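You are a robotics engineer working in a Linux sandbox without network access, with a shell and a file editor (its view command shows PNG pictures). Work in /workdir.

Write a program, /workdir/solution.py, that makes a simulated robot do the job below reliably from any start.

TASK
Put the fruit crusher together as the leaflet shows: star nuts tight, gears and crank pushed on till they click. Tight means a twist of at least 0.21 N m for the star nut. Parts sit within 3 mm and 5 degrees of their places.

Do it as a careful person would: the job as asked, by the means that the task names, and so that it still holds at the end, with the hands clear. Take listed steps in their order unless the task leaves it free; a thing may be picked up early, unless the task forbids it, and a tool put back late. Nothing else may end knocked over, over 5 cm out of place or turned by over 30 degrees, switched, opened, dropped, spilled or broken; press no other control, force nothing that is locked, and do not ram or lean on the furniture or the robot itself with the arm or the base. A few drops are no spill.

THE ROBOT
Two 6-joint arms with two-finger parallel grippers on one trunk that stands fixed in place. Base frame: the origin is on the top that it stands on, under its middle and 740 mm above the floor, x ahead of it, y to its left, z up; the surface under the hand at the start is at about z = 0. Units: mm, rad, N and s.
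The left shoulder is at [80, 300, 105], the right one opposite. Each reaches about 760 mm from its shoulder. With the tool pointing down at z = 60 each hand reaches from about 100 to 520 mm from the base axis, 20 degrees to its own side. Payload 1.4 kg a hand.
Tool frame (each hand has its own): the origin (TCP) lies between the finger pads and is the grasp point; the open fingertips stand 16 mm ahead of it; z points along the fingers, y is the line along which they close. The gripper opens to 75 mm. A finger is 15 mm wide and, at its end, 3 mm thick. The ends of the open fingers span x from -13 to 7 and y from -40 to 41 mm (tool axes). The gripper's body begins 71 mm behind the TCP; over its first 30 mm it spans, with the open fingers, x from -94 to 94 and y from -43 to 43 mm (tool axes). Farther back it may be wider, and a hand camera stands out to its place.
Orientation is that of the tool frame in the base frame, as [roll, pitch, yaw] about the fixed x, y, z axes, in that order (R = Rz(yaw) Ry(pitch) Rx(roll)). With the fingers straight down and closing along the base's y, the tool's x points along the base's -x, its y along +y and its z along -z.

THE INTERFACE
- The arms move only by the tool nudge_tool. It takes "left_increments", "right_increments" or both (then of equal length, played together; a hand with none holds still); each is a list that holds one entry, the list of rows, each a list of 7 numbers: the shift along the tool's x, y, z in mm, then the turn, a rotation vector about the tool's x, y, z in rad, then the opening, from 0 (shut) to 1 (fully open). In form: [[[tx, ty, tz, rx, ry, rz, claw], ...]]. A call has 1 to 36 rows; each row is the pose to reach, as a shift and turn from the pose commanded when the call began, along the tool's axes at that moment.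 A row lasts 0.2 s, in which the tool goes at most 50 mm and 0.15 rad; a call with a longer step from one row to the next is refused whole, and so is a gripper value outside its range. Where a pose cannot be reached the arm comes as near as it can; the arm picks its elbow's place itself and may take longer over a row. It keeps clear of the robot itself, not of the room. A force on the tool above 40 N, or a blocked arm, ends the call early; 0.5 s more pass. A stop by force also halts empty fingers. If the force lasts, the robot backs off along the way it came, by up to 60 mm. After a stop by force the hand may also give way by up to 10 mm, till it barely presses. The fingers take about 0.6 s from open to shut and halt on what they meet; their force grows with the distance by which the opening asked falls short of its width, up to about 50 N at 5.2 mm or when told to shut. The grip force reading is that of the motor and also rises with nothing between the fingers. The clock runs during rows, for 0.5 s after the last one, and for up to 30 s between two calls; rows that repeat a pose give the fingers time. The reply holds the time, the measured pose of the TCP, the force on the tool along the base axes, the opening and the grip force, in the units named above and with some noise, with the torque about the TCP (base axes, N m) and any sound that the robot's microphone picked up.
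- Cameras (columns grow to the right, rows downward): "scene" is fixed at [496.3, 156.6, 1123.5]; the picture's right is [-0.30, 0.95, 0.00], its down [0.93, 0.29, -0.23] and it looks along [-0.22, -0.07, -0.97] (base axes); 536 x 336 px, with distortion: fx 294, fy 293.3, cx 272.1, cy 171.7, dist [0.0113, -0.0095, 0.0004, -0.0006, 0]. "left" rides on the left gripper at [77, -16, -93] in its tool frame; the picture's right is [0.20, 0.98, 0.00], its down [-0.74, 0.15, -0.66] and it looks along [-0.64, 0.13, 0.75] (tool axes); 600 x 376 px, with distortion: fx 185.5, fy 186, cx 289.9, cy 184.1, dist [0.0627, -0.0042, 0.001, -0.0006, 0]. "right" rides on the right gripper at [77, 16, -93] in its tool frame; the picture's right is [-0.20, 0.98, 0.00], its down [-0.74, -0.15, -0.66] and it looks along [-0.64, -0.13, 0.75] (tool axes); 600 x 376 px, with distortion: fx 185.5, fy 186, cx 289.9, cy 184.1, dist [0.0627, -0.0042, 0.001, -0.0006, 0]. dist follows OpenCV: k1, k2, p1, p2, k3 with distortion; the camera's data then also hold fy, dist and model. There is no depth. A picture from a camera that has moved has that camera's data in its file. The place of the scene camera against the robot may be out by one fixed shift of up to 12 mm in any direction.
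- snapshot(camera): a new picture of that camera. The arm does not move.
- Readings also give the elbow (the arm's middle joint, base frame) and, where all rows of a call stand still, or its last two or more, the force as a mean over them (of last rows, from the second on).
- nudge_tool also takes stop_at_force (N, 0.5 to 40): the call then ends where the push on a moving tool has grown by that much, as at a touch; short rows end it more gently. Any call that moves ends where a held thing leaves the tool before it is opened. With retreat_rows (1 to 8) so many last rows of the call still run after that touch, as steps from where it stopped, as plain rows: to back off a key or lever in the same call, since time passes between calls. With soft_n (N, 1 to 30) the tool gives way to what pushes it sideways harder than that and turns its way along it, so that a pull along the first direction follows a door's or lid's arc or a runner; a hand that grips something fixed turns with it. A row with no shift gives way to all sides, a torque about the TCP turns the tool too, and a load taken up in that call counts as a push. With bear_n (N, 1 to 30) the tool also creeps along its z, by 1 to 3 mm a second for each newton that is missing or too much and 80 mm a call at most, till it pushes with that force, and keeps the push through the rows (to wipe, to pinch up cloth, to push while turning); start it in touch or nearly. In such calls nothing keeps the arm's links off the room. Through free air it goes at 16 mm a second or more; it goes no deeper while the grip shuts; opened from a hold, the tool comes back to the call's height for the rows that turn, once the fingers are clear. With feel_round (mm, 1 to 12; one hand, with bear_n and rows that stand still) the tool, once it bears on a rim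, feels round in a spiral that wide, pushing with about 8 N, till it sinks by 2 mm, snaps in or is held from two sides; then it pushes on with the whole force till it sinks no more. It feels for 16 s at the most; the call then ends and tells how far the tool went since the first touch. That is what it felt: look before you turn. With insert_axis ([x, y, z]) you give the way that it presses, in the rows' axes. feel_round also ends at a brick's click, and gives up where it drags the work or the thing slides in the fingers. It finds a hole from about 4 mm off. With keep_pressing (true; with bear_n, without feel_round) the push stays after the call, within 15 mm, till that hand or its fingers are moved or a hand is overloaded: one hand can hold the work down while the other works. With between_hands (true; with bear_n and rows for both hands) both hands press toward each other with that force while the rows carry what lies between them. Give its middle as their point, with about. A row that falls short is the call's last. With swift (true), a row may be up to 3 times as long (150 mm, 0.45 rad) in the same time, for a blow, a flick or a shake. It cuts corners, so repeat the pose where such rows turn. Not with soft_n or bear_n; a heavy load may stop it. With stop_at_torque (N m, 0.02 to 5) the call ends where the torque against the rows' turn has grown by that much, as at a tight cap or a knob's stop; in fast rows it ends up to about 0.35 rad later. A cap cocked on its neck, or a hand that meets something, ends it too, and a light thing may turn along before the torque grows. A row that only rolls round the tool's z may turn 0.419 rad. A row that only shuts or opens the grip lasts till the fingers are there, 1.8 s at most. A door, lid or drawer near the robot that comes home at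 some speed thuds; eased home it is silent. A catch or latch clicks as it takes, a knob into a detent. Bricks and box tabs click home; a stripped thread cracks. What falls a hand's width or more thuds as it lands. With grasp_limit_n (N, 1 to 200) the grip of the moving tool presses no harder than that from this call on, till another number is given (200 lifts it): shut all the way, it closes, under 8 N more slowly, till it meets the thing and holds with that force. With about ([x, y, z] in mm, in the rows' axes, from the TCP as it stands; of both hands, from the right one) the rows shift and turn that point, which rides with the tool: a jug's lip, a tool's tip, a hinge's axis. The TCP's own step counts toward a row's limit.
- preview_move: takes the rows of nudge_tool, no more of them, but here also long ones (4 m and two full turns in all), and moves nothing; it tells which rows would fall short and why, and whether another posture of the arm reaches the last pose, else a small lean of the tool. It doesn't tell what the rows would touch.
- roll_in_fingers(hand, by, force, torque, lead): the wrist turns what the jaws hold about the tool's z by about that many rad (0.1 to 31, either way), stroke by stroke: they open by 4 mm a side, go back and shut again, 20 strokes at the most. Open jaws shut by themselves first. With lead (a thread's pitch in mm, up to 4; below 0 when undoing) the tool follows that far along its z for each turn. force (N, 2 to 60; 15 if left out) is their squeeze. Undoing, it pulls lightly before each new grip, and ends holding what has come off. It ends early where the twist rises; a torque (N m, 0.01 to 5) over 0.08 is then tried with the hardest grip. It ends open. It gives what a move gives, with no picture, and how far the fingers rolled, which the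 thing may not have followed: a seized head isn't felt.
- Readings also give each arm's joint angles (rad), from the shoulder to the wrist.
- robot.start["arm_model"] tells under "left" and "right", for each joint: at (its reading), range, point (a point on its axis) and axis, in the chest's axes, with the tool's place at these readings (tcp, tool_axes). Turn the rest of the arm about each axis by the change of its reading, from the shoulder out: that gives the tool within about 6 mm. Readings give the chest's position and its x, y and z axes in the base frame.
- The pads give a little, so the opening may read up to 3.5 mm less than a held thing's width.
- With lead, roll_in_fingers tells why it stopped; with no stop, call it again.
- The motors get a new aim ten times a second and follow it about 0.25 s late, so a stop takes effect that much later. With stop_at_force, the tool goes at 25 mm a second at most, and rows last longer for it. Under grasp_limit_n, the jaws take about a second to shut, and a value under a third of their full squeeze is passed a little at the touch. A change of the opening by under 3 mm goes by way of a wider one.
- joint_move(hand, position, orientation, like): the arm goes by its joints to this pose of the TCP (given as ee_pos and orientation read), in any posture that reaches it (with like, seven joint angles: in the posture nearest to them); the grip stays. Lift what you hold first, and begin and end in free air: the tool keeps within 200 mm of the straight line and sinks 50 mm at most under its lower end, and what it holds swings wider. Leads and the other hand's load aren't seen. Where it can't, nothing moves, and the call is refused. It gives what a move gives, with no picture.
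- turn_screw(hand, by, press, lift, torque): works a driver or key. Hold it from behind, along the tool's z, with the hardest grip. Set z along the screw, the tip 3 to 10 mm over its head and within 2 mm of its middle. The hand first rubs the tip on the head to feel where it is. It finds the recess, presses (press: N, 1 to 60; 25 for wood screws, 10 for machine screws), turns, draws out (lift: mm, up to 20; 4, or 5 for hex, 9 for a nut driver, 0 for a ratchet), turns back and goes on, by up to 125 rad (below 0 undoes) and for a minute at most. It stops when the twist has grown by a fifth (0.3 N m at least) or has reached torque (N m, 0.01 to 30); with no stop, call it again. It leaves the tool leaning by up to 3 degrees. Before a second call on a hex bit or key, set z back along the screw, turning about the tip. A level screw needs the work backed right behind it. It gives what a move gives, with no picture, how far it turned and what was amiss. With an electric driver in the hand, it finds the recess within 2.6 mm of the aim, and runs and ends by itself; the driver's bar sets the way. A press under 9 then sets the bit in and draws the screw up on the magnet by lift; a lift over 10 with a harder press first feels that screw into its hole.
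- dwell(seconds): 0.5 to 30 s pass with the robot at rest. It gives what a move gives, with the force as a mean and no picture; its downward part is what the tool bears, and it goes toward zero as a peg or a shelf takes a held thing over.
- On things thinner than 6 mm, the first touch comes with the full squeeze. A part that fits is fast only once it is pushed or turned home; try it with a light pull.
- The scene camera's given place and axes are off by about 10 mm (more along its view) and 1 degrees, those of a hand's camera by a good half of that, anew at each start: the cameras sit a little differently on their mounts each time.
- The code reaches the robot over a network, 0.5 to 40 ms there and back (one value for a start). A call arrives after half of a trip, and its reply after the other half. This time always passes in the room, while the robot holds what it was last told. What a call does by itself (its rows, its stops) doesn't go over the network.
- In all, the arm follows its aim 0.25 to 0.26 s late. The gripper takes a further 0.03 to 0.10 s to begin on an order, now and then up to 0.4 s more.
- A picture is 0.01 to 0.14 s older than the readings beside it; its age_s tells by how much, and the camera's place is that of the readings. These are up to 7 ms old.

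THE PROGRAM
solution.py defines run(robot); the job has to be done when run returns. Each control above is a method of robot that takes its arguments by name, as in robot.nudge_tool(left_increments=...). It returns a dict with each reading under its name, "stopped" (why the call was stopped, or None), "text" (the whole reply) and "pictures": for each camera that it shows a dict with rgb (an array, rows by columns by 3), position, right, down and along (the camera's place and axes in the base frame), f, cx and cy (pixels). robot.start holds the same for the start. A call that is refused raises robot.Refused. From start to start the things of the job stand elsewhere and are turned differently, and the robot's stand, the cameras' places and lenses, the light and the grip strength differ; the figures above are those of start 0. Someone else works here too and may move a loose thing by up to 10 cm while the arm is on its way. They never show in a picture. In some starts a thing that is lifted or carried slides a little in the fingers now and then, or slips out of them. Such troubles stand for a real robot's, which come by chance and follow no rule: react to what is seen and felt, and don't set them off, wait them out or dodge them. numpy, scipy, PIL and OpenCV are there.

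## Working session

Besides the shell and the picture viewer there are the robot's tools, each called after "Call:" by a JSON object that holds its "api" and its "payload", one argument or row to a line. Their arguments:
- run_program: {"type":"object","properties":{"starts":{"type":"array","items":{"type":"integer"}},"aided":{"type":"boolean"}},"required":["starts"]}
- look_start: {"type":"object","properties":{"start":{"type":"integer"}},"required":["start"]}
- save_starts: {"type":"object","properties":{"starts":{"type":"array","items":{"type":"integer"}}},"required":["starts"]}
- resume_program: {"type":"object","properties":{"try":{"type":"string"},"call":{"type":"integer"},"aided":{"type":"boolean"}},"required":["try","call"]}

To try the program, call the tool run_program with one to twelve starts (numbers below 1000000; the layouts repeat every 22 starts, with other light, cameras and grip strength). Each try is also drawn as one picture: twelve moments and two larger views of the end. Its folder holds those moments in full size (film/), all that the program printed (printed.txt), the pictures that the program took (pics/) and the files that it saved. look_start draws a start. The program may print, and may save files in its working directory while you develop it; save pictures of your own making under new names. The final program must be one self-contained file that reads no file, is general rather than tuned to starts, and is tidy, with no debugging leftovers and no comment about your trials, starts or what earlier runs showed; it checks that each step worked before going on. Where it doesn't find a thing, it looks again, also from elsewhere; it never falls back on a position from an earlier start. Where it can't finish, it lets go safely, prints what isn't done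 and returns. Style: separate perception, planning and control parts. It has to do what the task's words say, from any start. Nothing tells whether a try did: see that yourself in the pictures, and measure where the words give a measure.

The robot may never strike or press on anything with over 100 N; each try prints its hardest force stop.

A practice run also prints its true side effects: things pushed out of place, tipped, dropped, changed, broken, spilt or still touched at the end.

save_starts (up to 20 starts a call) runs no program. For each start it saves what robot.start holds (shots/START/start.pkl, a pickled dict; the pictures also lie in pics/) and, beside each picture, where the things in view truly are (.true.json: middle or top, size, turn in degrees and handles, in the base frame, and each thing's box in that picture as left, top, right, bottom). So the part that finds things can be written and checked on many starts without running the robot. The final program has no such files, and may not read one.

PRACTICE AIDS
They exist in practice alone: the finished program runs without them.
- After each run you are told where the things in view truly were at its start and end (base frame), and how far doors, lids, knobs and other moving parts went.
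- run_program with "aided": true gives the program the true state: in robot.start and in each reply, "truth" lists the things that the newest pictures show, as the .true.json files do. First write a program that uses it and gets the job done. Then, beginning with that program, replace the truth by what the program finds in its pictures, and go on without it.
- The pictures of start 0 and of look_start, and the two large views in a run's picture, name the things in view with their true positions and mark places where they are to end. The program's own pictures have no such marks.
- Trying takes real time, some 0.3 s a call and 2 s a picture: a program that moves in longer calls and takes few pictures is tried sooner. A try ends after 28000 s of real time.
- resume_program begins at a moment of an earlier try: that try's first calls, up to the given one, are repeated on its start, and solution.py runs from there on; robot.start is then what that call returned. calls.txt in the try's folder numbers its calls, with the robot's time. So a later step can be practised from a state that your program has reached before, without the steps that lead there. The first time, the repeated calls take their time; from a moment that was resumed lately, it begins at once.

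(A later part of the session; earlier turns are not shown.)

```bash
cd /workdir; cat src/c_models.py src/d_kinematics.py
```

```text
# ======================================================================
# Models of the crusher's parts and of the hands
# ======================================================================

BOARD_TOP = 12.0
WALL_MIDDLE, WALL_TOP, SLOT_FLOOR, SLOT_X = 56.15, 104.3, 69.0, 22.0
STUD_X, STUD_TOP, AXLE_HEIGHT, PLATE = 95.0, 116.0, 82.0, 2.0
COLLAR, SHORT_END, LONG_END = 68.0, 88.0, 107.0
SIGNS = (1, -1)


def span(sign, a, b):
    return sorted((sign * a, sign * b))


def frame_shape():
    """x runs along the frame, y toward the side of the gears."""
    solids = [box(-108, 108, -75, 75, 0, 7, tint="green")]
    for s in SIGNS:
        y = span(s, 50.3, 62)
        solids += [box(-105.3, 105.3, *y, 7, SLOT_FLOOR, tint="green"),
                   box(*span(s, 85, 105.3), -50.3, 50.3, 94, WALL_TOP, tint="green"),
                   box(*span(s, 68.5, 72.5), -50.3, 50.3, 7, 13, tint="green"),
                   cylinder(3.15, WALL_TOP, STUD_TOP, at=(s * STUD_X, 0), corners=12)]
        solids += [box(*x, *y, SLOT_FLOOR, WALL_TOP, tint="green")
                   for x in ((-105.3, -32.65), (-11.35, 11.35), (32.65, 105.3))]
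    return Shape(solids, 3.0)


def board_shape():
    """The origin lies in the middle of the top."""
    return Shape([box(-165, 165, -430, 430, -BOARD_TOP, 0)], 8.0)


def dish_shape():
    solids = walls(rounded(59.7, 40, 3.5), rounded(62.2, 42.5, 6), 0, 36, rounded(62.5, 43.5, 3.5),
                   rounded(65, 46, 6), tint="white", smooth=True)
    return Shape(solids + [prism(rounded(59.7, 40, 3.5), 0, 2.5, tint="white", smooth=True, crispness=0.2)], 2.5)


def bearing_shape():
    """x runs through the fork, z up along its prongs."""
    solids = [box(-8.6, 8.6, -5.4, 5.4, 0, 8, tint="brass")]
    for s in SIGNS:
        prong = [(s * 5.4, 0), (s * 10, 0), (s * 10, 34), (s * 7.8, 34), (s * 5.4, 31)]
        solids.append(Solid([(-8.6, y, z) for y, z in prong], [(8.6, y, z) for y, z in prong], tint="brass"))
        solids += [box(*span(k, 6.5, 8.6), *span(s, 10, 13.1), 0, 34, tint="brass") for k in SIGNS]
    return Shape(solids, 1.2)


def roller_shape(tint, end):
    """z runs from the middle toward the drive end."""
    return Shape([cylinder(19.8, -46.5, 46.5, corners=24, tint=tint, crispness=0.6),
                  cylinder(5, -67, -46.5, corners=12), cylinder(5, 46.5, end, corners=12),
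                  cylinder(6.7, COLLAR - 2, COLLAR, corners=12, crispness=0.3)], 1.6)


def hopper_shape():
    def outline(x, y):
        return rectangle(-x, x, -y, y)

    throat = outline(33.8, 43.5)
    solids = walls(throat, outline(107, 61.6), 0, PLATE, tint="grey")
    solids += walls(throat, outline(36.3, 46), PLATE, 68, outline(53.8, 65.7), outline(56.3, 68.2), tint="grey")
    return Shape(solids, 3.0, [(s * STUD_X, 0, PLATE, 4.5, 1) for s in SIGNS])


def nut_shape():
    """The origin lies at the mouth of the thread; a lobe points along x."""
    lobes = [cylinder(5.5, 10.7, 23, at=9.5 * heading(k * PI / 3)[:2], corners=12, tint="black") for k in range(6)]
    return Shape([cylinder(9.2, 0, 10.7, tint="brass"), cylinder(13.3, 10.7, 23, corners=12, tint="black")] + lobes,
                 1.2, [(0, 0, 0, 3.3, -1)])


def gear_shape(tint):
    """The origin lies at the mouth of the bore on the flat side; z points to the hub."""
    return Shape([cylinder(21.8, 0, 8, corners=24, tint=tint, crispness=0.5), cylinder(11, 8, 20, tint=tint)],
                 1.3, [(0, 0, 20, 5.2, 1), (0, 0, 0, 5.2, -1)])


def crank_shape():
    """The origin lies at the mouth of the bore; x points along the arm, z along the handle."""
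    handle = [cylinder(r0, z0, z1, r1, at=(58, 0)) for r0, z0, z1, r1 in
              ((7, 23.5, 30, 9.5), (9.5, 30, 56, 9.5), (9.5, 56, 62, 6))]
    arm = prism(rounded(38.2, 8.9, 2.5) + (28.8, 0), 16.5, 23.5, tint="red", smooth=True)
    return Shape([cylinder(10, 0, 16.5), arm] + handle, 1.4, [(0, 0, 0, 5.2, -1)])


def finger_solids(sign, gap):
    """One finger in the tool's axes, from rows of: z, far edge, inner face, outer face."""
    rows = ((16, -3.6, -0.4, 2.9), (4, -17.3, 0.3, 5.0), (-5, -25.5, 0.8, 6.5), (-12, -31.7, 1.2, 8.3),
            (-35, -52, 2.5, 17.9), (-60.7, -76, 3.9, 28.6))
    cuts = [[(x, sign * (gap / 2 + y), z) for x, y in ((far, inner), (5.8, inner), (5.8, outer), (far, outer))]
            for z, far, inner, outer in rows]
    return [Solid(a, b, tint="black") for a, b in zip(cuts, cuts[1:])]


def open_fingers_shape():
    """Both fingers, fully open, with only the edges that the hand's own camera sees well."""
    shape = Shape(finger_solids(1, FULL_GAP) + finger_solids(-1, FULL_GAP), 1.5)
    edges = Edges.joined([Edges.of_solid(s, 1.5) for s in shape.solids])
    x, z = edges.points[:, 0], edges.points[:, 2]
    shape.edges = edges[((np.abs(edges.directions[:, 2]) > 0.3) | (z > 15.9)) & ((x > 0) | (z > -35))]
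    return shape


def palm_shape():
    return Shape([box(-94, 6, -46, 46, -100, -71), box(-76, 6, -68, 68, -76, -60.7),
                  cylinder(34, -170, -100, at=(-44, 0), corners=8)], 5.0)


def camera_shape(side):
    stalk = Solid([(-12, y, z) for y, z in rectangle(-5, 5, -120, -110)],
                  [(80, y - 16 * side, z) for y, z in rectangle(-5, 5, -113, -103)])
    return Shape([stalk, cylinder(21, -122, -80, at=(85, -17 * side), corners=8)], 4.0)


FULL_GAP = 75.0
FINGERS = [Shape(finger_solids(s, 0), 1.6) for s in SIGNS]
PALM = palm_shape()
LINK_SHAPES = {1: Shape([box(-38, 38, -45, 45, -35, 300)], 20.0), 2: Shape([box(-95, -15, -38, 38, 0, 280)], 20.0),
               3: Shape([box(-80, 35, -38, 38, 10, 110)], 20.0)}


# ======================================================================
# The arms' kinematics
# ======================================================================

SIDES = {"left": 1.0, "right": -1.0}
JOINT_LOW = np.array([-2.583, -1.536, 0.035, -1.536, 0.035, -2.059])
JOINT_HIGH = np.array([3.019, 2.059, 3.054, 1.536, 3.107, 2.059])
UPPER_ARM, FOREARM, WRIST = np.array([0, 0, 264.0]), np.array([-60, 0, 245.0]), np.array([0, 0, 74.0])
SHOULDER_OUT, TOOL_OUT = 20.0, np.array([44, 0, 166.3])
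LINK_MASSES = ((1, (0, 0, 132), 1.24), (2, (-50, 0, 125), 0.85), (3, (-40, 0, 50), 0.46),
               (4, (0, 0, 0), 0.35), (5, (5, 0, 75), 0.75))
LINK_BALLS = ((1, (0, 0, 130)), (1, (0, 0, 200)), (1, (0, 0, 264)), (2, (-45, 0, 60)), (2, (-55, 0, 120)),
              (2, (-60, 0, 180)), (2, (-60, 0, 245)), (3, (-40, 0, 70)), (4, (0, 0, 0)))
LINK_RADIUS = 42.0


def arm_foot(side):
    return np.array([60, 300 * side, 105.0])


def link_poses(side, q):
    """The six links' poses for joint angles q, or for each of a stack of them."""
    q = np.asarray(q)
    steps = ((arm_foot(side), rot_z(-side * q[..., 0])), (SHOULDER_OUT * X, rot_y(q[..., 1])),
             (UPPER_ARM, rot_y(q[..., 2])), (FOREARM, rot_y(q[..., 3])),
             (WRIST, rot_x(-side * (q[..., 4] - PI / 2))), (0, rot_z(-side * q[..., 5])))
    return list(itertools.accumulate((moved(rotation, offset) for offset, rotation in steps), np.matmul))


def forward(side, q):
    return link_poses(side, q)[5] @ shift(*TOOL_OUT)


def joint_screws(side, q):
    """Each joint's motion as a twist about the origin, in a column."""
    links = link_poses(side, q)
    axes = np.array([link[:3, :3] @ axis for link, axis in zip(links, (-side * Z, Y, Y, Y, -side * X, -side * Z))])
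    return np.hstack([np.cross([link[:3, 3] for link in links], axes), axes]).T


def tool_jacobian(side, q):
    """The TCP's shift and turn for each joint's motion, in a column."""
    return adjoint(shift(*-forward(side, q)[:3, 3])) @ joint_screws(side, q)


def gravity_torques(side, q):
    """What the arm's weight does at each joint, in N m."""
    links, screws, torques = link_poses(side, q), joint_screws(side, q), np.zeros(6)
    for link, middle, mass in LINK_MASSES:
        x, y, _ = apply(links[link], middle)
        torques[:link + 1] += (9.81e-3 * mass * np.array([0, 0, -1, -y, x, 0]) @ screws)[:link + 1]
    return torques


def backward(side, tool):
    """The joint angles for a tool pose, or for a stack of them; NaN where the arm is too short."""
    wrist = tool[..., :3, 3] - tool[..., :3, :3] @ TOOL_OUT - arm_foot(side)
    swing = np.arctan2(wrist[..., 1], wrist[..., 0])
    rest = rot_z(-swing) @ tool
    pitch = wrap(np.arctan2(rest[..., 0, 2], rest[..., 2, 2]) - 2.1) + 2.1
    rest = rot_y(-pitch) @ rest
    yaw = np.arctan2(-rest[..., 1, 2], rest[..., 2, 2])
    rest = rot_x(-yaw) @ rest
    roll = np.arctan2(rest[..., 1, 0], rest[..., 0, 0])
    out = np.hypot(wrist[..., 0], wrist[..., 1]) - SHOULDER_OUT - WRIST[2] * np.sin(pitch)
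    up = wrist[..., 2] - WRIST[2] * np.cos(pitch)
    upper, fore = norm(UPPER_ARM), norm(FOREARM)
    cosine = (out ** 2 + up ** 2 - upper ** 2 - fore ** 2) / (2 * upper * fore)
    bend = np.arccos(np.where(np.abs(cosine) <= 1, cosine, np.nan))
    shoulder = np.arctan2(out, up) - np.arctan2(fore * np.sin(bend), upper + fore * np.cos(bend))
    elbow = bend + math.atan2(-FOREARM[0], FOREARM[2])
    return np.stack([-side * swing, shoulder, elbow, pitch - shoulder - elbow, PI / 2 - side * yaw, -side * roll], -1)


WORK_LOW = np.maximum(JOINT_LOW, [-2.2, -1.2, 0.55, -9, 0.2, -9])
WORK_HIGH = np.minimum(JOINT_HIGH, [1.9, 9, 2.75, 9, 2.95, 9])


def joint_room(q):
    """How far the joints are from the ends of their useful ranges; below zero if out of reach."""
    return np.nan_to_num(np.minimum(q - WORK_LOW, WORK_HIGH - q).min(-1), nan=-9.0)


def camera_mount(side):
    along = np.array([-0.6428, 0.1332 * side, 0.7544])
    return axes_pose(along, (0.2029 * side, 0.9792, 0), (77.4, -16 * side, -94))
```

```bash
cd /workdir; cat src/e_belief.py src/f_pictures.py
```

```text
# ======================================================================
# Belief: one Kalman filter over the robot's errors and the things' poses
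# ======================================================================

def spread(millimetres, degrees):
    """The covariance of a twist, from standard deviations along and about the three axes."""
    return np.diag(np.r_[np.broadcast_to(millimetres, 3), np.broadcast_to(degrees, 3) * DEG] ** 2)


def in_axes_of(t, covariance):
    """Re-expresses the covariance of a twist in the axes of t, about the same point."""
    a = adjoint(pose(t[:3, :3].T))
    return a @ covariance @ a.T


class Belief:
    def __init__(self):
        self.covariance, self.unknowns = np.zeros((0, 0)), []

    def add(self, unknown, covariance):
        unknown.index = slice(len(self.covariance), len(self.covariance) + 6)
        self.unknowns.append(unknown)
        self.covariance = np.pad(self.covariance, (0, 6))
        self.loosen(unknown, covariance)

    def loosen(self, unknown, covariance, keep=1.0):
        """Keeps that share of the unknown's error and adds a new error to it."""
        self.covariance[unknown.index] *= keep
        self.covariance[:, unknown.index] *= keep
        self.covariance[unknown.index, unknown.index] += covariance

    def covariance_of(self, jacobian):
        return jacobian @ self.covariance @ jacobian.T

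    def fuse(self, jacobian, information, twist):
        """Takes in that jacobian @ errors was measured as twist, with this information."""
        shared = self.covariance @ jacobian.T
        gain = shared @ np.linalg.solve(np.eye(6) + information @ jacobian @ shared, information)
        self.covariance -= gain @ shared.T
        self.covariance = (self.covariance + self.covariance.T) / 2
        correction = gain @ twist
        for unknown in self.unknowns:
            unknown.correct(correction[unknown.index])


class Offsets:
    """One error for each joint of an arm."""

    def __init__(self, belief, deviations):
        self.values = np.zeros(6)
        belief.add(self, np.diag(np.square(deviations)))

    def correct(self, change):
        self.values = self.values + change


class Body:
    """A pose on a parent (None is the room), known up to a small twist in its own axes."""

    def __init__(self, belief, parent, local, covariance):
        self.belief, self.parent, self.local = belief, parent, local
        belief.add(self, covariance)

    @property
    def pose(self):
        return self.parent.pose @ self.local if self.parent else self.local

    def correct(self, change):
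        self.local = self.local @ from_twist(change)

    def jacobian(self):
        """How the body moves in the room with each of the belief's errors."""
        jacobian = self.parent.jacobian() if self.parent else np.zeros((6, len(self.belief.covariance)))
        jacobian[:, self.index] += adjoint(self.pose)
        return jacobian

    def jacobian_from(self, other):
        """How the body moves against another one, in its own axes."""
        return adjoint(inverse(self.pose)) @ (self.jacobian() - other.jacobian())

    def put(self, parent, room_pose, covariance):
        """Forgets the earlier pose."""
        self.parent, self.local = parent, inverse(parent.pose) @ room_pose if parent else room_pose
        self.belief.loosen(self, covariance, keep=0.0)


class Linkage:
    """Where an arm truly is, from the angles that its motors read."""

    SAG = np.array([0, 0.9, 1.0, 6.5, 22, 0]) * 1e-3
    PLAY = np.array([2.8, 0.5, 0.4, 0.4, 1.0, 1.3]) * 1e-3
    WOBBLE = np.array([1.5, 1.2, 1.2, 2.0, 2.0, 2.0]) * 1e-3

    def __init__(self, belief, chest, side):
        self.belief, self.side = belief, side
        self.foot = Body(belief, chest, inverse(chest.local) @ shift(*arm_foot(side)), spread(1.2, 0.15))
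        self.offsets = Offsets(belief, np.array([12, 14, 14, 35, 28, 30]) * 1e-3)
        self.wobble = Offsets(belief, self.WOBBLE)
        self.motors, self.bend = None, np.zeros(6)
        self.tool = Body(belief, self, shift(0.5, 0, 1.5), spread(0.8, 0.15))
        self.camera = Body(belief, self.tool, camera_mount(side), spread((4, 4, 6.5), 0.5))

    def read(self, motors, direction):
        """New motor angles; direction is the way each joint is being pulled, from -1 to 1."""
        if self.motors is not None:
            travel = np.abs(motors - self.motors).max()
            keep = math.exp(-travel / 0.5) * (0.95 if travel > 0.003 else 1.0)
            self.wobble.values = self.wobble.values * keep
            self.belief.loosen(self.wobble, np.diag(self.WOBBLE ** 2) * (1 - keep ** 2), keep)
        self.motors = motors
        self.bend = self.SAG * gravity_torques(self.side, motors) - self.PLAY * direction

    @property
    def errors(self):
        return self.offsets.values + self.wobble.values + self.bend

    @property
    def base(self):
        return self.foot.pose @ shift(*-arm_foot(self.side))

    @property
    def pose(self):
        return self.base @ forward(self.side, self.motors + self.errors)

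    def jacobian(self):
        jacobian = self.foot.jacobian()
        screws = adjoint(self.base) @ joint_screws(self.side, self.motors + self.errors)
        jacobian[:, self.offsets.index] += screws
        jacobian[:, self.wobble.index] += screws
        return jacobian

    def links_at(self, motors):
        base = self.base
        return [base @ link for link in link_poses(self.side, motors + self.errors)]

    def tool_at(self, motors):
        return self.base @ forward(self.side, motors + self.errors) @ self.tool.local

    def motors_for(self, tool):
        return backward(self.side, inverse(self.base) @ tool @ inverse(self.tool.local)) - self.errors


# ======================================================================
# Perception I: pictures, and fitting a shape's edges to a picture
# ======================================================================

def soft_step(x):
    return 1 / (1 + np.exp(-np.clip(x, -20, 20)))


def tint_likeness(colours, board_colour, tint):
    """How much each colour looks like the tint, from 0 to 1, in the light that falls on the board."""
    logs = np.log((np.maximum(colours, 0) + 4) / (board_colour + 4).astype(np.float32))
    light, red, blue = logs[..., 1], logs[..., 0] - logs[..., 1], logs[..., 2] - logs[..., 1]
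    if tint == "brass":
        return soft_step((0.5 * red - blue - 0.38) / 0.07)
    if tint == "red":
        return soft_step((red + 0.5 * blue - 0.33) / 0.06)
    green = soft_step((-red - 0.35 * blue - 0.14) / 0.035)
    if tint == "green":
        return green
    if tint == "black":
        dark = soft_step((-light - 1.0 + 1.5 * np.clip(blue - red, 0, 0.35)) / 0.12)
        return dark * (1 - green) * soft_step((0.3 - red) / 0.05) * soft_step((blue + 0.4) / 0.07)
    neutral = soft_step((blue - red - 0.18) / 0.04) * (1 - green)
    return neutral * soft_step((light + (0.65 if tint == "white" else 1.2)) / 0.13)


class Picture:
    """An image with its lens; pose is the camera's, and covers are the robot's parts in its axes."""

    def __init__(self, shot, camera):
        self.image = cv2.GaussianBlur(shot["rgb"].astype(np.float32), (0, 0), 0.6)
        self.size = np.array(self.image.shape[1::-1])
        self.focal = np.array([shot["f"], shot.get("fy", shot["f"])])
        self.centre = np.array([shot["cx"], shot["cy"]])
        self.distortion = np.array(shot.get("dist", np.zeros(5)))
        self.camera, self.pose, self.covers, self.board_colour = camera, camera.pose, [], None

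    def project(self, points):
        """The pixels of points that are given in the camera's axes."""
        depth = np.maximum(points[..., 2], 1e-3)
        x, y = points[..., 0] / depth, points[..., 1] / depth
        k1, k2, p1, p2, _ = self.distortion
        r2 = np.minimum(x * x + y * y, 6)
        gain = 1 + k1 * r2 + k2 * r2 * r2
        return np.stack([x * gain + 2 * p1 * x * y + p2 * (r2 + 2 * x * x),
                         y * gain + p1 * (r2 + 2 * y * y) + 2 * p2 * x * y], -1) * self.focal + self.centre

    def in_sight(self, points, covers, margin=1.0):
        """Which of the points, given in the camera's axes, are in the image and behind no cover."""
        pixels = self.project(points)
        seen = (points[:, 2] > 20) & (pixels > 3).all(1) & (pixels < self.size - 4).all(1)
        for shape, placed in covers:
            if seen.any():
                back = inverse(placed)
                seen[seen] = ~shape.hides(back[:3, 3], apply(back, points[seen]), margin)
        return seen

    def colours(self, pixels):
        """The colours at a two-dimensional array of pixels."""
        return cv2.remap(self.image, pixels.astype(np.float32), None, cv2.INTER_CUBIC, borderMode=cv2.BORDER_REPLICATE)

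    def likeness(self, colours, tint):
        return tint_likeness(colours, self.board_colour, tint)


class Contour:
    """The edges that a shape would show in a picture, and how they move with a twist of the shape."""

    def __init__(self, picture, shape, placed, covers, most=350):
        eye = inverse(placed)[:3, 3]
        edges, outline = shape.edges_seen_from(eye)
        seen = picture.in_sight(apply(placed, edges.points), covers)
        self.share = edges.lengths[seen].sum() / max(edges.lengths.sum(), 1e-6)
        stride = max(int(math.ceil(seen.sum() / most)), 1)
        index = np.flatnonzero(seen)[::stride]
        self.picture, self.edges, outline = picture, edges[index], outline[index]
        self.outward = unit(self.edges.normals.sum(1))
        self.move_to(placed)
        rays = self.edges.points - eye
        beside = unit(np.cross(rays, self.edges.directions))
        beside *= np.sign((beside * self.outward).sum(1))[:, None]
        passing = rays + beside * np.linalg.norm(rays, axis=1, keepdims=True) * 2 / picture.focal[0]
        self.rim = outline & (self.edges.tints > 0) & ~shape.hides(eye, eye + 3 * passing, 0.0)
        self.outward = np.where(outline[:, None], beside, self.outward)
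        self.move_to(placed)
        self.length = stride * self.lengths.sum()
        self.weights = np.minimum(stride * self.lengths, 6) * self.edges.crispness * np.where(outline, 1, 0.6)

    def move_to(self, placed):
        points = self.edges.points
        self.pixels = self.picture.project(apply(placed, points))
        shifted = self.picture.project(apply(placed, points + 0.05 * np.eye(3)[:, None]))
        by_shift = np.moveaxis(shifted - self.pixels, 0, -1) / 0.05
        self.jacobian = np.concatenate([by_shift, np.cross(points[:, None], by_shift)], -1)
        along = np.einsum("nij,nj->ni", by_shift, self.edges.directions)
        self.lengths = np.linalg.norm(along, axis=1) * self.edges.lengths
        normals = unit(np.c_[-along[:, 1], along[:, 0]])
        self.normals = normals * np.where(np.einsum("ni,nij,nj->n", normals, by_shift, self.outward) < 0, -1, 1)[:, None]
        self.slopes = np.einsum("ni,nij->nj", self.normals, self.jacobian)

    def likeness(self, colours):
        """For colours that are sampled across each edge, how much they look like its tint."""
        result = np.zeros(colours.shape[:2], np.float32)
        for tint in set(self.edges.tints[self.rim]):
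            rows = self.rim & (self.edges.tints == tint)
            result[rows] = self.picture.likeness(colours[rows], TINTS[tint])
        return result

    def nearest_edges(self, reach):
        """For each point the way to the likeliest edge along its normal, that edge's clarity, and the tint's fall."""
        steps = np.arange(-math.ceil(2 * reach) - 2.5, math.ceil(2 * reach) + 2.6, 0.5)
        across = self.pixels[:, None] + self.normals[:, None] * steps[:, None]
        along = np.c_[self.normals[:, 1], -self.normals[:, 0]][:, None]
        colours = sum(self.picture.colours(across + k * along) for k in (-1, 0, 1)) / 3
        slope = np.linalg.norm(colours[:, 2:] - colours[:, :-2], axis=2)[:, 1:-1]
        likeness = self.likeness(colours)
        fall = likeness[:, :-6] - likeness[:, 6:]
        before, here, after, steps = slope[:, :-2], slope[:, 1:-1], slope[:, 2:], steps[3:-3]
        appeal = np.sqrt(here) * np.exp(-0.5 * (steps / (1.5 * reach)) ** 2) * (1 + 1.5 * np.clip(fall, -0.4, 1))
        appeal[(here < before) | (here <= after) | (here < 2.5)] = 0
        rows, best = np.arange(len(appeal)), appeal.argmax(1)
        a, b, c = before[rows, best], here[rows, best], after[rows, best]
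        found = appeal[rows, best] > 0
        ways = np.where(found, steps[best] + 0.25 * (a - c) / np.minimum(a - 2 * b + c, -1e-6), 0)
        return ways, found * b / (b + 6), fall[:, len(steps) // 2]

    def search(self, covariance, rng):
        """The twist, within the covariance, that lays the edges best on the picture."""
        pick = rng.permutation(len(self.pixels))[:130]
        pixels, jacobian, normals, rim = self.pixels[pick], self.jacobian[pick], self.normals[pick], self.rim[pick]
        weights, tints = (self.weights[pick] / self.weights[pick].sum()).astype(np.float32), self.edges.tints[pick]
        wander = self.wander(covariance)
        low = np.maximum(pixels.min(0) - 3 * wander - 8, 0).astype(int)
        high = np.minimum(pixels.max(0) + 3 * wander + 8, self.picture.size).astype(int)
        crop = self.picture.image[low[1]:high[1], low[0]:high[0]]
        dx, dy = (cv2.Sobel(crop, cv2.CV_32F, *order, scale=1 / 8) for order in ((1, 0), (0, 1)))
        xx, xy, yy = (cv2.transform(product, np.ones((1, 3))) for product in (dx * dx, dx * dy, dy * dy))
        layers = [np.sqrt(np.maximum(c * c * xx + 2 * c * s * xy + s * s * yy, 0))
                  for c, s, _ in (map(float, heading(k * PI / 6)) for k in range(6))]
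        layers = [layer / (layer + 10) for layer in layers]
        present = sorted(set(tints[rim]))
        layers += [self.picture.likeness(crop, TINTS[tint]) for tint in present]
        edge_layer = np.round(np.arctan2(normals[:, 1], normals[:, 0]) / (PI / 6)).astype(int) % 6
        tint_layer = 6 + np.searchsorted(present, tints[rim])
        prior = np.linalg.inv(covariance)
        mean, scatter = np.zeros(6), covariance
        for blur in np.geomspace(np.clip(wander / 2.5, 1, 4), 0.7, 3 if wander < 4 else 6):
            maps = np.stack([cv2.GaussianBlur(layer, (0, 0), blur) for layer in layers])

            def read(layer, at):
                at = np.clip(at, 0, (high - low - 1).astype(np.float32)).astype(np.int32)
                return maps[layer, at[..., 1], at[..., 0]]

            twists = rng.multivariate_normal(mean, scatter, 400 if wander < 4 else 900, method="cholesky")
            twists[0] = mean
            at = (twists @ jacobian.reshape(-1, 6).T).reshape(len(twists), -1, 2) + (pixels - low + 0.5)
            at, step = at.astype(np.float32), ((0.8 + 0.6 * blur) * normals[rim]).astype(np.float32)
            scores = read(edge_layer, at) @ weights - 0.002 * ((twists @ prior) * twists).sum(1)
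            scores += 0.7 * (read(tint_layer, at[:, rim] - step) - read(tint_layer, at[:, rim] + step)) @ weights[rim]
            elite = twists[np.argsort(-scores)[:25]]
            mean, scatter = elite[:6].mean(0), 1.3 * np.cov(elite.T) + 1e-4 * covariance
        return mean

    def wander(self, covariance):
        """By how many pixels the edges may be off."""
        return math.sqrt(np.percentile(((self.slopes @ covariance) * self.slopes).sum(1), 85))


@dataclass
class Sighting:
    """A shape's pose in a camera's axes, with what the picture tells about it and how well it fits."""
    placed: np.ndarray
    information: np.ndarray = field(default_factory=lambda: np.zeros((6, 6)))
    pull: np.ndarray = field(default_factory=lambda: np.zeros(6))
    edges: float = 0.0
    tint: float = 0.0
    share: float = 0.0
    length: float = 0.0

    @property
    def score(self):
        return (self.edges + self.tint) / 2


def measure_edges(contour, reach):
    """The ways to the picture's edges, and the weight of each in a least-squares fit."""
    ways, clarity, _ = contour.nearest_edges(reach)
    return ways, clarity * contour.weights / (6 * (0.25 * reach + 0.1) ** 2)


def robust(weights, residuals, reach):
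    return weights / (1 + (residuals / (0.7 * reach)) ** 2) ** 2


def judge(contour, placed):
    """The sighting of a shape at the pose that its contour is in."""
    ways, clarity, fall = contour.nearest_edges(0.7)
    weights = robust(clarity * contour.weights / (6 * 0.28 ** 2), ways, 0.7)
    hits = np.minimum(1.6 * clarity, 1) * np.exp(-0.5 * (ways / 0.6) ** 2)
    edges = np.average(hits, weights=contour.weights)
    rim = contour.rim & (contour.weights > 0)
    tint = np.average(fall[rim], weights=contour.weights[rim]) if rim.sum() > 4 else edges
    return Sighting(placed, (contour.slopes.T * weights) @ contour.slopes, contour.slopes.T @ (weights * ways),
                    edges, tint, contour.share, contour.length)


def fit_shape(picture, shape, expected, covariance, covers, rng):
    """Finds the shape near its expected pose in the camera's axes; covariance is that of a twist of it."""
    contour = Contour(picture, shape, expected, covers)
    if len(contour.pixels) < 12:
        return Sighting(expected, share=contour.share)
    placed, prior = expected, np.linalg.inv(covariance)
    if contour.wander(covariance) > 1.0:
        placed = expected @ from_twist(contour.search(covariance, rng))
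        contour = Contour(picture, shape, placed, covers)
    for count, reach in enumerate((2.0, 1.5, 1.0, 0.8, 0.7)):
        if len(contour.pixels) < 12:
            return Sighting(expected, share=contour.share)
        ways, weights = measure_edges(contour, reach)
        strayed, step = to_twist(inverse(expected) @ placed), np.zeros(6)
        for _ in range(4):
            weighted = contour.slopes.T * robust(weights, ways - contour.slopes @ step, reach)
            step = np.linalg.solve(weighted @ contour.slopes + prior, weighted @ ways - prior @ strayed)
        placed = placed @ from_twist(step)
        if count == 1:
            contour = Contour(picture, shape, placed, covers)
        else:
            contour.move_to(placed)
    return judge(contour, placed)
```

View /workdir/start0/pics/000_scene.png

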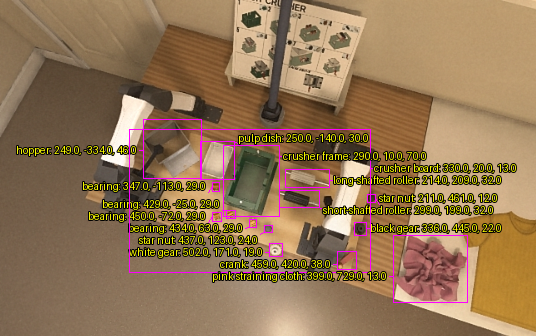

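```bash
cd /workdir; cat dev/h1.py dev/load.py dev/mock0.py; cat solution.py | head -150; python -c "
import json
t=json.load(open('shots/3/pics/000_scene.true.json'))
print(json.dumps(t)[:5000])"
```

```text
# labelled colours from frame views with known camera poses
from load import *
import vis0
SH={'crusher frame':frame_shape(),'pulp dish':dish_shape(),'bearing':bearing_shape(),'long-shafted roller':roller_shape('white',107),'short-shafted roller':roller_shape('black',88),'hopper':hopper_shape(),'star nut':nut_shape(),'white gear':gear_shape('white'),'black gear':gear_shape('black'),'crank':crank_shape(),'crusher board':board_shape()}
def true_pose(t):
    n=t['name'];T=shift(*t['centre'])@rot_z(t['yaw']*DEG)
    if 'roller' in n: return T@rot_x(-PI/2)@shift(0,0,-20 if 'long' in n else -10.5)
    if n=='crank': return T@rot_y(14*DEG)@shift(-28,0,-31) if t['tilt']==14 else None
    if t['tilt']>4: return None
    if n=='crusher board': return shift(*t['centre'][:2],12)
    if n in('crusher frame','pulp dish','hopper'): T=T@rot_z(-PI/2)
    if n=='star nut': T=T@rot_z(.19)
    return T@shift(0,0,-t['size'][2]/2)
if __name__=='__main__':
    out=[];ims=[]
    for s in (12,13,17,34,35,39):
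        L,FR,st=pickle.load(open(f'/workdir/runs/008_start{s}/log.pkl','rb'));G=pickle.load(open(f'/workdir/out/g4_{s}.pkl','rb'));rows={}
        for k,(r,g) in enumerate(zip(L,G)):
            if g['tag'][0]!='view' or g['inl']<.6: continue
            pic=vis0.Pic(r['pictures'][g['h']]);m=vis0.finger_mask(g['h']);things=[(t['name'],SH[t['name']],true_pose(t)) for t in r['truth'] if t['name'] in SH]
            lab=np.zeros((376,600),np.uint8);names=[None];Ci=inverse(g['cam'])
            order=sorted([x for x in things if x[2] is not None],key=lambda x:-norm(apply(x[2],x[1].middle)-g['cam'][:3,3]))
            v,u=np.mgrid[:376,:600];rays=pic.ray(np.c_[u.ravel(),v.ravel()])@g['cam'][:3,:3].T;e=g['cam'][:3,3];P=e+rays*((12-e[2])/np.minimum(rays[:,2],-1e-3))[:,None];by=g['F'][1,3]+10
            lab[((abs(P[:,0]-330)<160)&(abs(P[:,1]-by)<420)).reshape(376,600)]=1;names.append('board')
            lab[((P[:,0]>120)&(P[:,0]<535)&(abs(P[:,0]-330)>172)&(abs(P[:,1])<220)).reshape(376,600)]=2;names.append('table')
            for n,sh,T in order:
                if 'board' in n: continue
                for so in sorted(sh.solids,key=lambda so:-norm(apply(T,so.corners.mean(0))-e)):
                    Pc=apply(Ci@T,so.corners)
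                    if Pc[:,2].min()<20: continue
                    key=n+':'+str(so.tint)
                    if key not in names: names.append(key)
                    cv2.fillConvexPoly(lab,cv2.convexHull(np.clip(pic.proj(Pc)*8,-1e5,1e5).astype(np.int32)),names.index(key),8,3)
            lab[m]=0;ker=np.ones((5,5),np.uint8);ok=(cv2.erode(lab,ker)==cv2.dilate(lab,ker))
            for i,n in enumerate(names[1:],1):
                px=pic.img[(lab==i)&ok]
                if len(px)>3: rows.setdefault((g['h'],n),[]).append(px[::max(1,len(px)//300)])
            if k in(0,20): ims.append(pic.rgb[:200,:,::-1])
        out.append((s,rows))
    pickle.dump(out,open('/workdir/out/h1.pkl','wb'));montage(ims,2,'/workdir/out/a.png')
    for s,rows in out:
        for h in SIDES:
            m=np.array([np.median(p,0) for p in rows[h,'board']]);print(s,h,np.median(m,0),m.std(0))
    A={}
    for s,rows in out:
        for (h,n),v in rows.items():
            A.setdefault(n,[]).append(np.log((np.vstack(v)+4)/(np.median(np.vstack(rows[h,'board']),0)+4)))
    for n,v in A.items():
        v=np.vstack(v);f=np.c_[v[:,1],v[:,0]-v[:,1],v[:,2]-v[:,1]];print(f'{n:28s}{len(v):6d}',*np.percentile(f,[3,15,50,85,97],axis=0).T)
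import glob,sys,pickle,time,json,os
_src=''.join(open(f).read() for f in sorted(glob.glob('/workdir/src/[a-y]_*.py')))
open('/tmp/sol_all.py','w').write(_src)
exec(compile(_src,'/tmp/sol_all.py','exec'))
sys.path.insert(0,'/workdir/dev')
from mont import montage,gam
np.set_printoptions(precision=2,suppress=True,linewidth=200)
# minimal kinematic mock: checks row limits and reach
import sys,pickle,runpy,os
sys.path.insert(0,'/workdir/dev')
from kin import *
import json
class Mock:
    class Refused(Exception): pass
    def __init__(s,n):
        s.start=pickle.load(open(f'/workdir/shots/{n}/start.pkl','rb'));s.start['truth']=json.load(open(f'/workdir/shots/{n}/pics/000_scene.true.json'))['things']
        s.C={h:pose(Rot.from_euler('xyz',s.start[h+'_orientation']).as_matrix(),s.start[h+'_ee_pos']) for h in SIDE};s.t=0;s.n=0;s.p=0
    def read(s):
        r={k:v for k,v in s.start.items() if k!='pictures'};r.update(stopped=None,text='',clock=s.t);s.n+=1
        for h in SIDE: r[h+'_ee_pos']=s.C[h][:3,3].tolist();r[h+'_orientation']=Rot.from_matrix(s.C[h][:3,:3]).as_euler('xyz').tolist()
        return r
    def joint_move(s,hand,position,orientation): s.C[hand]=pose(Rot.from_euler('xyz',orientation).as_matrix(),position);return s.read()
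    def snapshot(s,camera): s.p+=1;return {'pictures':{}}
    def nudge_tool(s,**kw):
        for h in SIDE:
            if h+'_increments' not in kw: continue
            rows=kw[h+'_increments'][0];assert len(rows)<=36;P=np.eye(4)
            for r in rows:
                D=pose(rv(r[3:6]),r[:3]);assert np.linalg.norm(D[:3,3]-P[:3,3])<=50 and np.linalg.norm(Rot.from_matrix(P[:3,:3].T@D[:3,:3]).as_rotvec())<=.15,'step';P=D
                assert margin(h,s.C[h]@D)>0,('reach',ik(h,s.C[h]@D))
            s.C[h]=s.C[h]@P;s.t+=.2*len(rows)+.5
        return s.read()
if __name__=='__main__':
    f=runpy.run_path('/workdir/solution.py')['run'];os.chdir('/tmp')
    for n in sys.argv[1:]:
        m=Mock(int(n));f(m);print('time',m.t,'calls',m.n,'pics',m.p)
import math
import numpy as np
from scipy.spatial.transform import Rotation as Rot
SIDE={'left':1.0,'right':-1.0}
LIM=np.array([[-2.583,3.019],[-1.536,2.059],[0.035,3.054],[-1.536,1.536],[0.035,3.107],[-2.059,2.059]])
FORE=math.hypot(60,245); FORE_A=math.atan2(60,245)
def rv(v): return Rot.from_rotvec(v).as_matrix()
def Rz(a): return rv([0,0,a])
def Ry(a): return rv([0,a,0])
def Rx(a): return rv([a,0,0])
def pose(R,p):
    T=np.eye(4);T[:3,:3]=R;T[:3,3]=p;return T
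def fk(hand,q):
    s=SIDE[hand]
    R=Rz(-s*q[0]);p=np.array([60,300*s,105.])+R@[20,0,0]
    R=R@Ry(q[1]);p=p+R@[0,0,264]
    R=R@Ry(q[2]);p=p+R@[-60,0,245]
    R=R@Ry(q[3]);p=p+R@[0,0,74]
    R=R@Rx(-s*(q[4]-math.pi/2))@Rz(-s*q[5])
    return pose(R,p+R@[44,0,166.3])
def ik(hand,T):
    s=SIDE[hand];R=T[:3,:3]
    w=T[:3,3]-R@[44,0,166.3]-[60,300*s,105.]
    a=math.atan2(w[1],w[0]);Rl=Rz(-a)@R
    z=Rl[:,2];pitch=math.atan2(z[0],z[2])
    if pitch<-1.0: pitch+=2*math.pi
    M=Ry(-pitch)@Rl
    b=math.atan2(-M[1,2],M[2,2]);M=Rx(-b)@M
    c=math.atan2(M[1,0],M[0,0])
    r=math.hypot(w[0],w[1])-20-74*math.sin(pitch);h=w[2]-74*math.cos(pitch)
    d=math.hypot(r,h);ce=(d*d-264**2-FORE**2)/(2*264*FORE)
    if abs(ce)>1: return None
    e=math.acos(ce)
    q2=math.atan2(r,h)-math.atan2(FORE*math.sin(e),264+FORE*math.cos(e));q3=e+FORE_A
    return np.array([-s*a,q2,q3,pitch-q2-q3,math.pi/2-s*b,-s*c])
def margin(hand,T):
    q=ik(hand,T)
    if q is None: return -9
    return min((q-LIM[:,0]).min(),(LIM[:,1]-q).min())
def tool_R(z,x):
    z=np.array(z,float);z/=np.linalg.norm(z);x=np.array(x,float);x=x-z*(x@z);x/=np.linalg.norm(x)
    return np.c_[x,np.cross(z,x),z]
import pickle
def cam_mount(h):
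    s=SIDE[h]
    al=np.array([-.641,.133*s,.756]);ri=np.array([.203*s,.979,0]);al/=np.linalg.norm(al);ri-=al*(ri@al);ri/=np.linalg.norm(ri)
    return pose(np.c_[ri,np.cross(al,ri),al],[77,-16*s,-93])
def hand_spheres(h):
    S=[]
    for y in (-1,1):
        S+=[(0,39*y,12,6),(-5,42*y,-5,10),(-15,45*y,-30,16),(-30,45*y,-55,25)]
    S+=[(-44,0,-90,45),(-70,25,-86,25),(-70,-25,-86,25),(-44,0,-130,40),(-44,0,-170,45),(77,-16*SIDE[h],-98,26),(35,0,-105,22)]
    return np.array(S,float)
def spheres(h,q):
    T=fk(h,q);S=hand_spheres(h);P=S[:,:3]@T[:3,:3].T+T[:3,3]
    s=SIDE[h];R=Rz(-s*q[0]);p0=np.array([60,300*s,105.])+R@[20,0,0];R=R@Ry(q[1]);p1=p0+R@[0,0,264];R=R@Ry(q[2]);p2=p1+R@[-60,0,245];R=R@Ry(q[3]);p3=p2+R@[-40,0,74]
    A=[p0+(p1-p0)*t for t in (.5,.75,1)]+[p1+(p2-p1)*t for t in (.25,.5,.75,1)]+[p3]
    return np.vstack([P,A]),np.r_[S[:,3],[42]*8]
def clear(h,q,boxes):
    P,r=spheres(h,q);m=(P[:,2]-12-r).min()
    for c,sz,yaw in boxes:
        d=np.abs((P-c)@Rz(yaw))-np.array(sz)/2
        m=min(m,(np.linalg.norm(np.maximum(d,0),axis=1)-r).min())
    m=min(m,(np.linalg.norm(P[:,:2],axis=1)-r-45).min(),(np.linalg.norm(P[:15,:2]-[60,300*SIDE[h]],axis=1)-r[:15]-70).min())
    return m
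def boxes_of(truth):
    B=[]
    for t in truth:
        if 'size' not in t or 'board' in t['name']: continue
        z0,z1=t['foot_top_z'];s=list(t['size'])
        if t['tilt']>45: s=[40,s[2],0] if 'roller' in t['name'] else [40,40,0]
        B.append((np.array([*t['centre'][:2],(z0+z1)/2]),[s[0],s[1],z1-z0],math.radians(t['yaw'])))
    return B
def find_view(h,P,az,el,boxes,dmin=70,ups=(.35,.5),need=22):
    M=cam_mount(h);Mi=np.linalg.inv(M)
    d=np.array([math.cos(el)*math.cos(az),math.cos(el)*math.sin(az),math.sin(el)])
    for dist in np.arange(dmin,300,10):
        best=None
        for roll in np.arange(0,6.28,.3):
            for up in ups:
                R=tool_R(-d,Rz(az)@[0,1,0])@Rz(roll)@Rx(-up)
                T=pose(R,np.array(P)+d*dist)@Mi
                q=ik(h,T)
                if q is None: continue
                mg=min((q-LIM[:,0]).min(),(LIM[:,1]-q).min())
                if mg<.08 or abs(q[0])>1.6 or abs(q[4]-1.57)>1.1: continue
                c=clear(h,q,boxes)
                if c>need and (best is None or c>best[0]): best=(c,q,dist)
        if best: return best
def meas(r,h): return pose(Rot.from_euler('xyz',r[h+'_orientation']).as_matrix(),r[h+'_ee_pos'])
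def joints(r,h): return np.array(r[h+'_joint angles'])[[0,1,3,4,5,6]]
class Arm:
    def __init__(s,robot,h):
        s.robot=robot;s.h=h;s.C=meas(robot.start,h);s.grip=1.0;s.r=robot.start
        s.sync(s.C)
    def sync(s,T):
        s.r=s.robot.joint_move(hand=s.h,position=T[:3,3].tolist(),orientation=Rot.from_matrix(T[:3,:3]).as_euler('xyz').tolist());s.C=T.copy()
    def send(s,Ts,**kw):
        for i in range(0,len(Ts),36):
            rows=[]
            for T in Ts[i:i+36]:
                D=np.linalg.inv(s.C)@T;rows.append([*D[:3,3].tolist(),*Rot.from_matrix(D[:3,:3]).as_rotvec().tolist(),s.grip])
            s.r=s.robot.nudge_tool(**{s.h+'_increments':[rows]},**kw);s.C=Ts[i:i+36][-1].copy()
            if s.r['stopped'] or 'out of reach' in s.r['text']:
                print('!!',[l for l in s.r['text'].split('\n') if 'reach' in l or 'stopped' in l]);s.C=meas(s.r,s.h)
                if not s.r['stopped']: s.sync(s.C)
                return None
        return s.r
    def jpath(s,qs):
        Ts=[];q0=ik(s.h,s.C)
        for q in qs:
            n=1
            while True:
                seg=[fk(s.h,q0+(q-q0)*k/n) for k in range(n+1)]
                if all(np.linalg.norm(a[:3,3]-b[:3,3])<40 and np.linalg.norm(Rot.from_matrix(a[:3,:3].T@b[:3,:3]).as_rotvec())<.13 for a,b in zip(seg,seg[1:])): break
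                n+=1
            Ts+=seg[1:];q0=q
        return s.send(Ts)
    def line(s,T,step=20,**kw):
        D=np.linalg.inv(s.C)@T;w=Rot.from_matrix(D[:3,:3]).as_rotvec()
        n=int(max(np.linalg.norm(D[:3,3])/step,np.linalg.norm(w)/.12))+1
        return s.send([s.C@pose(rv(w*k/n),D[:3,3]*k/n) for k in range(1,n+1)],**kw)
    def goto(s,q,boxes):
        q0=ik(s.h,s.C)
        def ok(a,b): return all(clear(s.h,a+(b-a)*t,boxes)>9 for t in np.linspace(.05,.95,16))
        if ok(q0,q): return s.jpath([q])
        for lift in (.15,.3,.5,.7):
            a=q0.copy();b=q.copy();a[1]-=lift;b[1]-=lift
            if ok(q0,a) and ok(a,b) and ok(b,q): return s.jpath([a,b,q])
        print('no path')
DV=np.array([1,1,-1,1,1,1])
def run(robot):
    import time
    LOG=[];FR=[];t0=time.time()
    truth=robot.start['truth'];B=boxes_of(truth)
    A={h:Arm(robot,h) for h in SIDE}
    park={h:np.array([-.5,-.3,1.6,1.3,1.57,0]) for h in SIDE}
    def strip(r): return {k:v for k,v in r.items() if k not in ('pictures','truth')}
    def snap(h,tag):
        r=robot.snapshot(camera=h);r['tag']=tag;r['cmd']={k:ik(k,A[k].C) for k in A};r['read']=strip(A[h].r);LOG.append(r)
    for h in SIDE: A[h].goto(park[h],B)
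    F=[np.array(t['centre']) for t in truth if t['name']=='crusher frame'][0]
    rng=np.random.default_rng(int(abs(robot.start['left_ee_pos'][0])*10))
    for h in SIDE:
        a=A[h];s=SIDE[h]
        q0=np.array([.4,.25,1.3,1.2,1.4,.5])
        a.goto(q0,B)
        def go(qs,tag):
            a.send([fk(h,q) for q in qs]);FR.append((h,tag,qs[-1],strip(a.r)))
        go([q0],'first');go([q0]*3,'wait');go([q0]*10,'wait')
{"time_s": 0.0, "things": [{"name": "pulp dish", "centre": [250.0, -90.0, 30.0], "size": [92.0, 130.0, 36.0], "yaw": 90.0, "tilt": 0, "foot_top_z": [12.0, 48.0], "box": [204, 139, 238, 179]}, {"name": "bearing", "centre": [478.0, -103.0, 29.0], "size": [17.0, 26.0, 34.0], "yaw": -9.0, "tilt": 0, "foot_top_z": [12.0, 46.0], "box": [193, 215, 204, 223]}, {"name": "bearing", "centre": [481.0, -314.0, 29.0], "size": [17.0, 26.0, 34.0], "yaw": -135.0, "tilt": 0, "foot_top_z": [12.0, 46.0], "box": [136, 202, 146, 208]}, {"name": "bearing", "centre": [147.0, -28.0, 9.0], "size": [17.0, 26.0, 34.0], "yaw": -105.0, "tilt": 90, "foot_top_z": [0.0, 17.0], "box": [241, 134, 252, 145]}, {"name": "bearing", "centre": [471.0, 183.0, 29.0], "size": [17.0, 26.0, 34.0], "yaw": 90.0, "tilt": 0, "foot_top_z": [12.0, 46.0], "box": [274, 235, 281, 244]}, {"name": "long-shafted roller", "centre": [214.0, 259.0, 32.0], "size": [40.0, 40.0, 174.0], "yaw": 0.0, "tilt": 90, "foot_top_z": [11.0, 53.0], "box": [294, 166, 329, 182]}, {"name": "short-shafted roller", "centre": [299.0, 250.0, 32.0], "size": [40.0, 40.0, 155.0], "yaw": 0.0, "tilt": 90, "foot_top_z": [11.0, 53.0], "box": [287, 188, 321, 205]}, {"name": "hopper", "centre": [304.0, -298.0, 46.0], "size": [138.0, 214.0, 68.0], "yaw": 174.0, "tilt": 0, "foot_top_z": [12.0, 80.0], "box": [131, 132, 197, 186]}, {"name": "white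 gear", "centre": [460.0, 84.0, 22.0], "size": [42.0, 42.0, 20.0], "yaw": -61.0, "tilt": 0, "foot_top_z": [12.0, 32.0], "box": [245, 222, 258, 236]}, {"name": "black gear", "centre": [399.0, 320.0, 22.0], "size": [42.0, 42.0, 20.0], "yaw": 33.0, "tilt": 0, "foot_top_z": [12.0, 32.0]}, {"name": "crank", "centre": [407.0, 172.0, 38.0], "size": [78.0, 22.0, 62.0], "yaw": -18.0, "tilt": 14, "foot_top_z": [-2.0, 78.0], "box": [271, 210, 288, 231]}, {"name": "star nut", "centre": [371.0, 451.0, 24.0], "size": [30.0, 30.0, 23.0], "yaw": -32.0, "tilt": 0, "foot_top_z": [12.0, 35.0], "box": [354, 228, 364, 236]}, {"name": "star nut", "centre": [216.0, 576.0, 12.0], "size": [30.0, 30.0, 23.0], "yaw": 108.0, "tilt": 180, "foot_top_z": [0.0, 23.0], "box": [398, 197, 406, 206]}, {"name": "crusher board", "centre": [330.0, 70.0, 13.0], "size": [860.0, 330.0, 26.0], "yaw": 90.0, "tilt": 0, "foot_top_z": [0.0, 26.0], "box": [130, 122, 384, 271]}, {"name": "crusher frame", "centre": [290.0, 60.0, 70.0], "size": [150.0, 216.0, 116.0], "yaw": 90.0, "tilt": 0, "foot_top_z": [12.0, 128.0], "box": [230, 143, 286, 216]}]}
```

```bash
cd /workdir; ls out pics runs runs/008_start12 | head -120; cat dev/leaf.py dev/mont.py
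```

```text
out:
a.png
b.png
f1.pkl
g4_12.pkl
g4_13.pkl
g4_17.pkl
g4_34.pkl
g4_35.pkl
g4_39.pkl
h1.pkl
leaf0.png
leaf1.png
leaf10.png
leaf11.png
leaf2.png
leaf3.png
leaf4.png
leaf5.png
leaf6.png
leaf7.png
leaf8.png
leaf9.png
sheet0.png
sheet1.png

pics:

runs:
002_start1
003_start0
004_start0
005_start12
006_start12
006_start13
006_start17
007_start12
007_start13
007_start17
008_start12
008_start13
008_start17
008_start34
008_start35
008_start39

runs/008_start12:
calls.txt
film
film.png
log.pkl
pics
printed.txt
solution.py
import pickle, cv2, numpy as np
L=pickle.load(open('runs/003_start0/log.pkl','rb'))
for r in L:
    for t in r['truth']:
        if 'leaf' in t['name']: T=t
print(T)
def proj(p,X):
    d=X-p['position'];z=d@p['along'];x=d@p['right']/z;y=d@p['down']/z
    k1,k2,p1,p2,_=p['dist'];r2=x*x+y*y;f=1+k1*r2+k2*r2*r2
    u=(x*f+2*p1*x*y+p2*(r2+2*x*x))*p['f']+p['cx'];v=(y*f+p1*(r2+2*y*y)+2*p2*x*y)*p['fy']+p['cy']
    bad=(z<=0)|(r2>5);u[bad]=-1
    return u.astype(np.float32),v.astype(np.float32)
up=np.array([-.42,0,.907]);c=np.array([-194,85,233.])
S=3.2
a,b=np.meshgrid(np.arange(-250,250,1/S),np.arange(190,-190,-1/S))
X=c+a[...,None]*np.array([0,1.,0])+b[...,None]*up
i=0
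for r in L:
    for cam,p in r['pictures'].items():
        if cam=='scene': continue
        u,v=proj(p,X)
        cv2.imwrite(f'out/leaf{i}.png',cv2.remap(p['rgb'][:,:,::-1].copy(),u,v,cv2.INTER_CUBIC));i+=1
ims=[cv2.resize(cv2.imread(f'out/leaf{k}.png'),None,fx=.3,fy=.3,interpolation=cv2.INTER_AREA) for k in range(12)]
cv2.imwrite('out/a.png',np.vstack([np.hstack(ims[k*4:k*4+4]) for k in range(3)]))
import pickle, cv2, numpy as np, sys
def gam(im,g=.7): return ((im/255.)**g*255).astype(np.uint8)
def montage(ims,cols,path='out/a.png'):
    h=max(i.shape[0] for i in ims);w=max(i.shape[1] for i in ims)
    rows=-(-len(ims)//cols);o=np.zeros((rows*h,cols*w,3),np.uint8)
    for k,i in enumerate(ims): o[k//cols*h:k//cols*h+i.shape[0],k%cols*w:k%cols*w+i.shape[1]]=i
    cv2.imwrite(path,o)
if __name__=='__main__':
    L=pickle.load(open(sys.argv[1],'rb'));idx=eval(sys.argv[2]);sc=float(sys.argv[3]);cols=int(sys.argv[4])
    box=eval(sys.argv[5]) if len(sys.argv)>5 else (0,0,600,376)
    ims=[]
    for i in idx:
        r=L[i];p=list(r['pictures'].values())[0]
        im=gam(p['rgb'][box[1]:box[3],box[0]:box[2],::-1]);im=cv2.resize(im,None,fx=sc,fy=sc,interpolation=cv2.INTER_CUBIC)
        cv2.putText(im,f"{i} {r.get('tag','')}",(5,im.shape[0]-8),0,.6,(0,255,255),1);ims.append(im)
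    montage(ims,cols)
```

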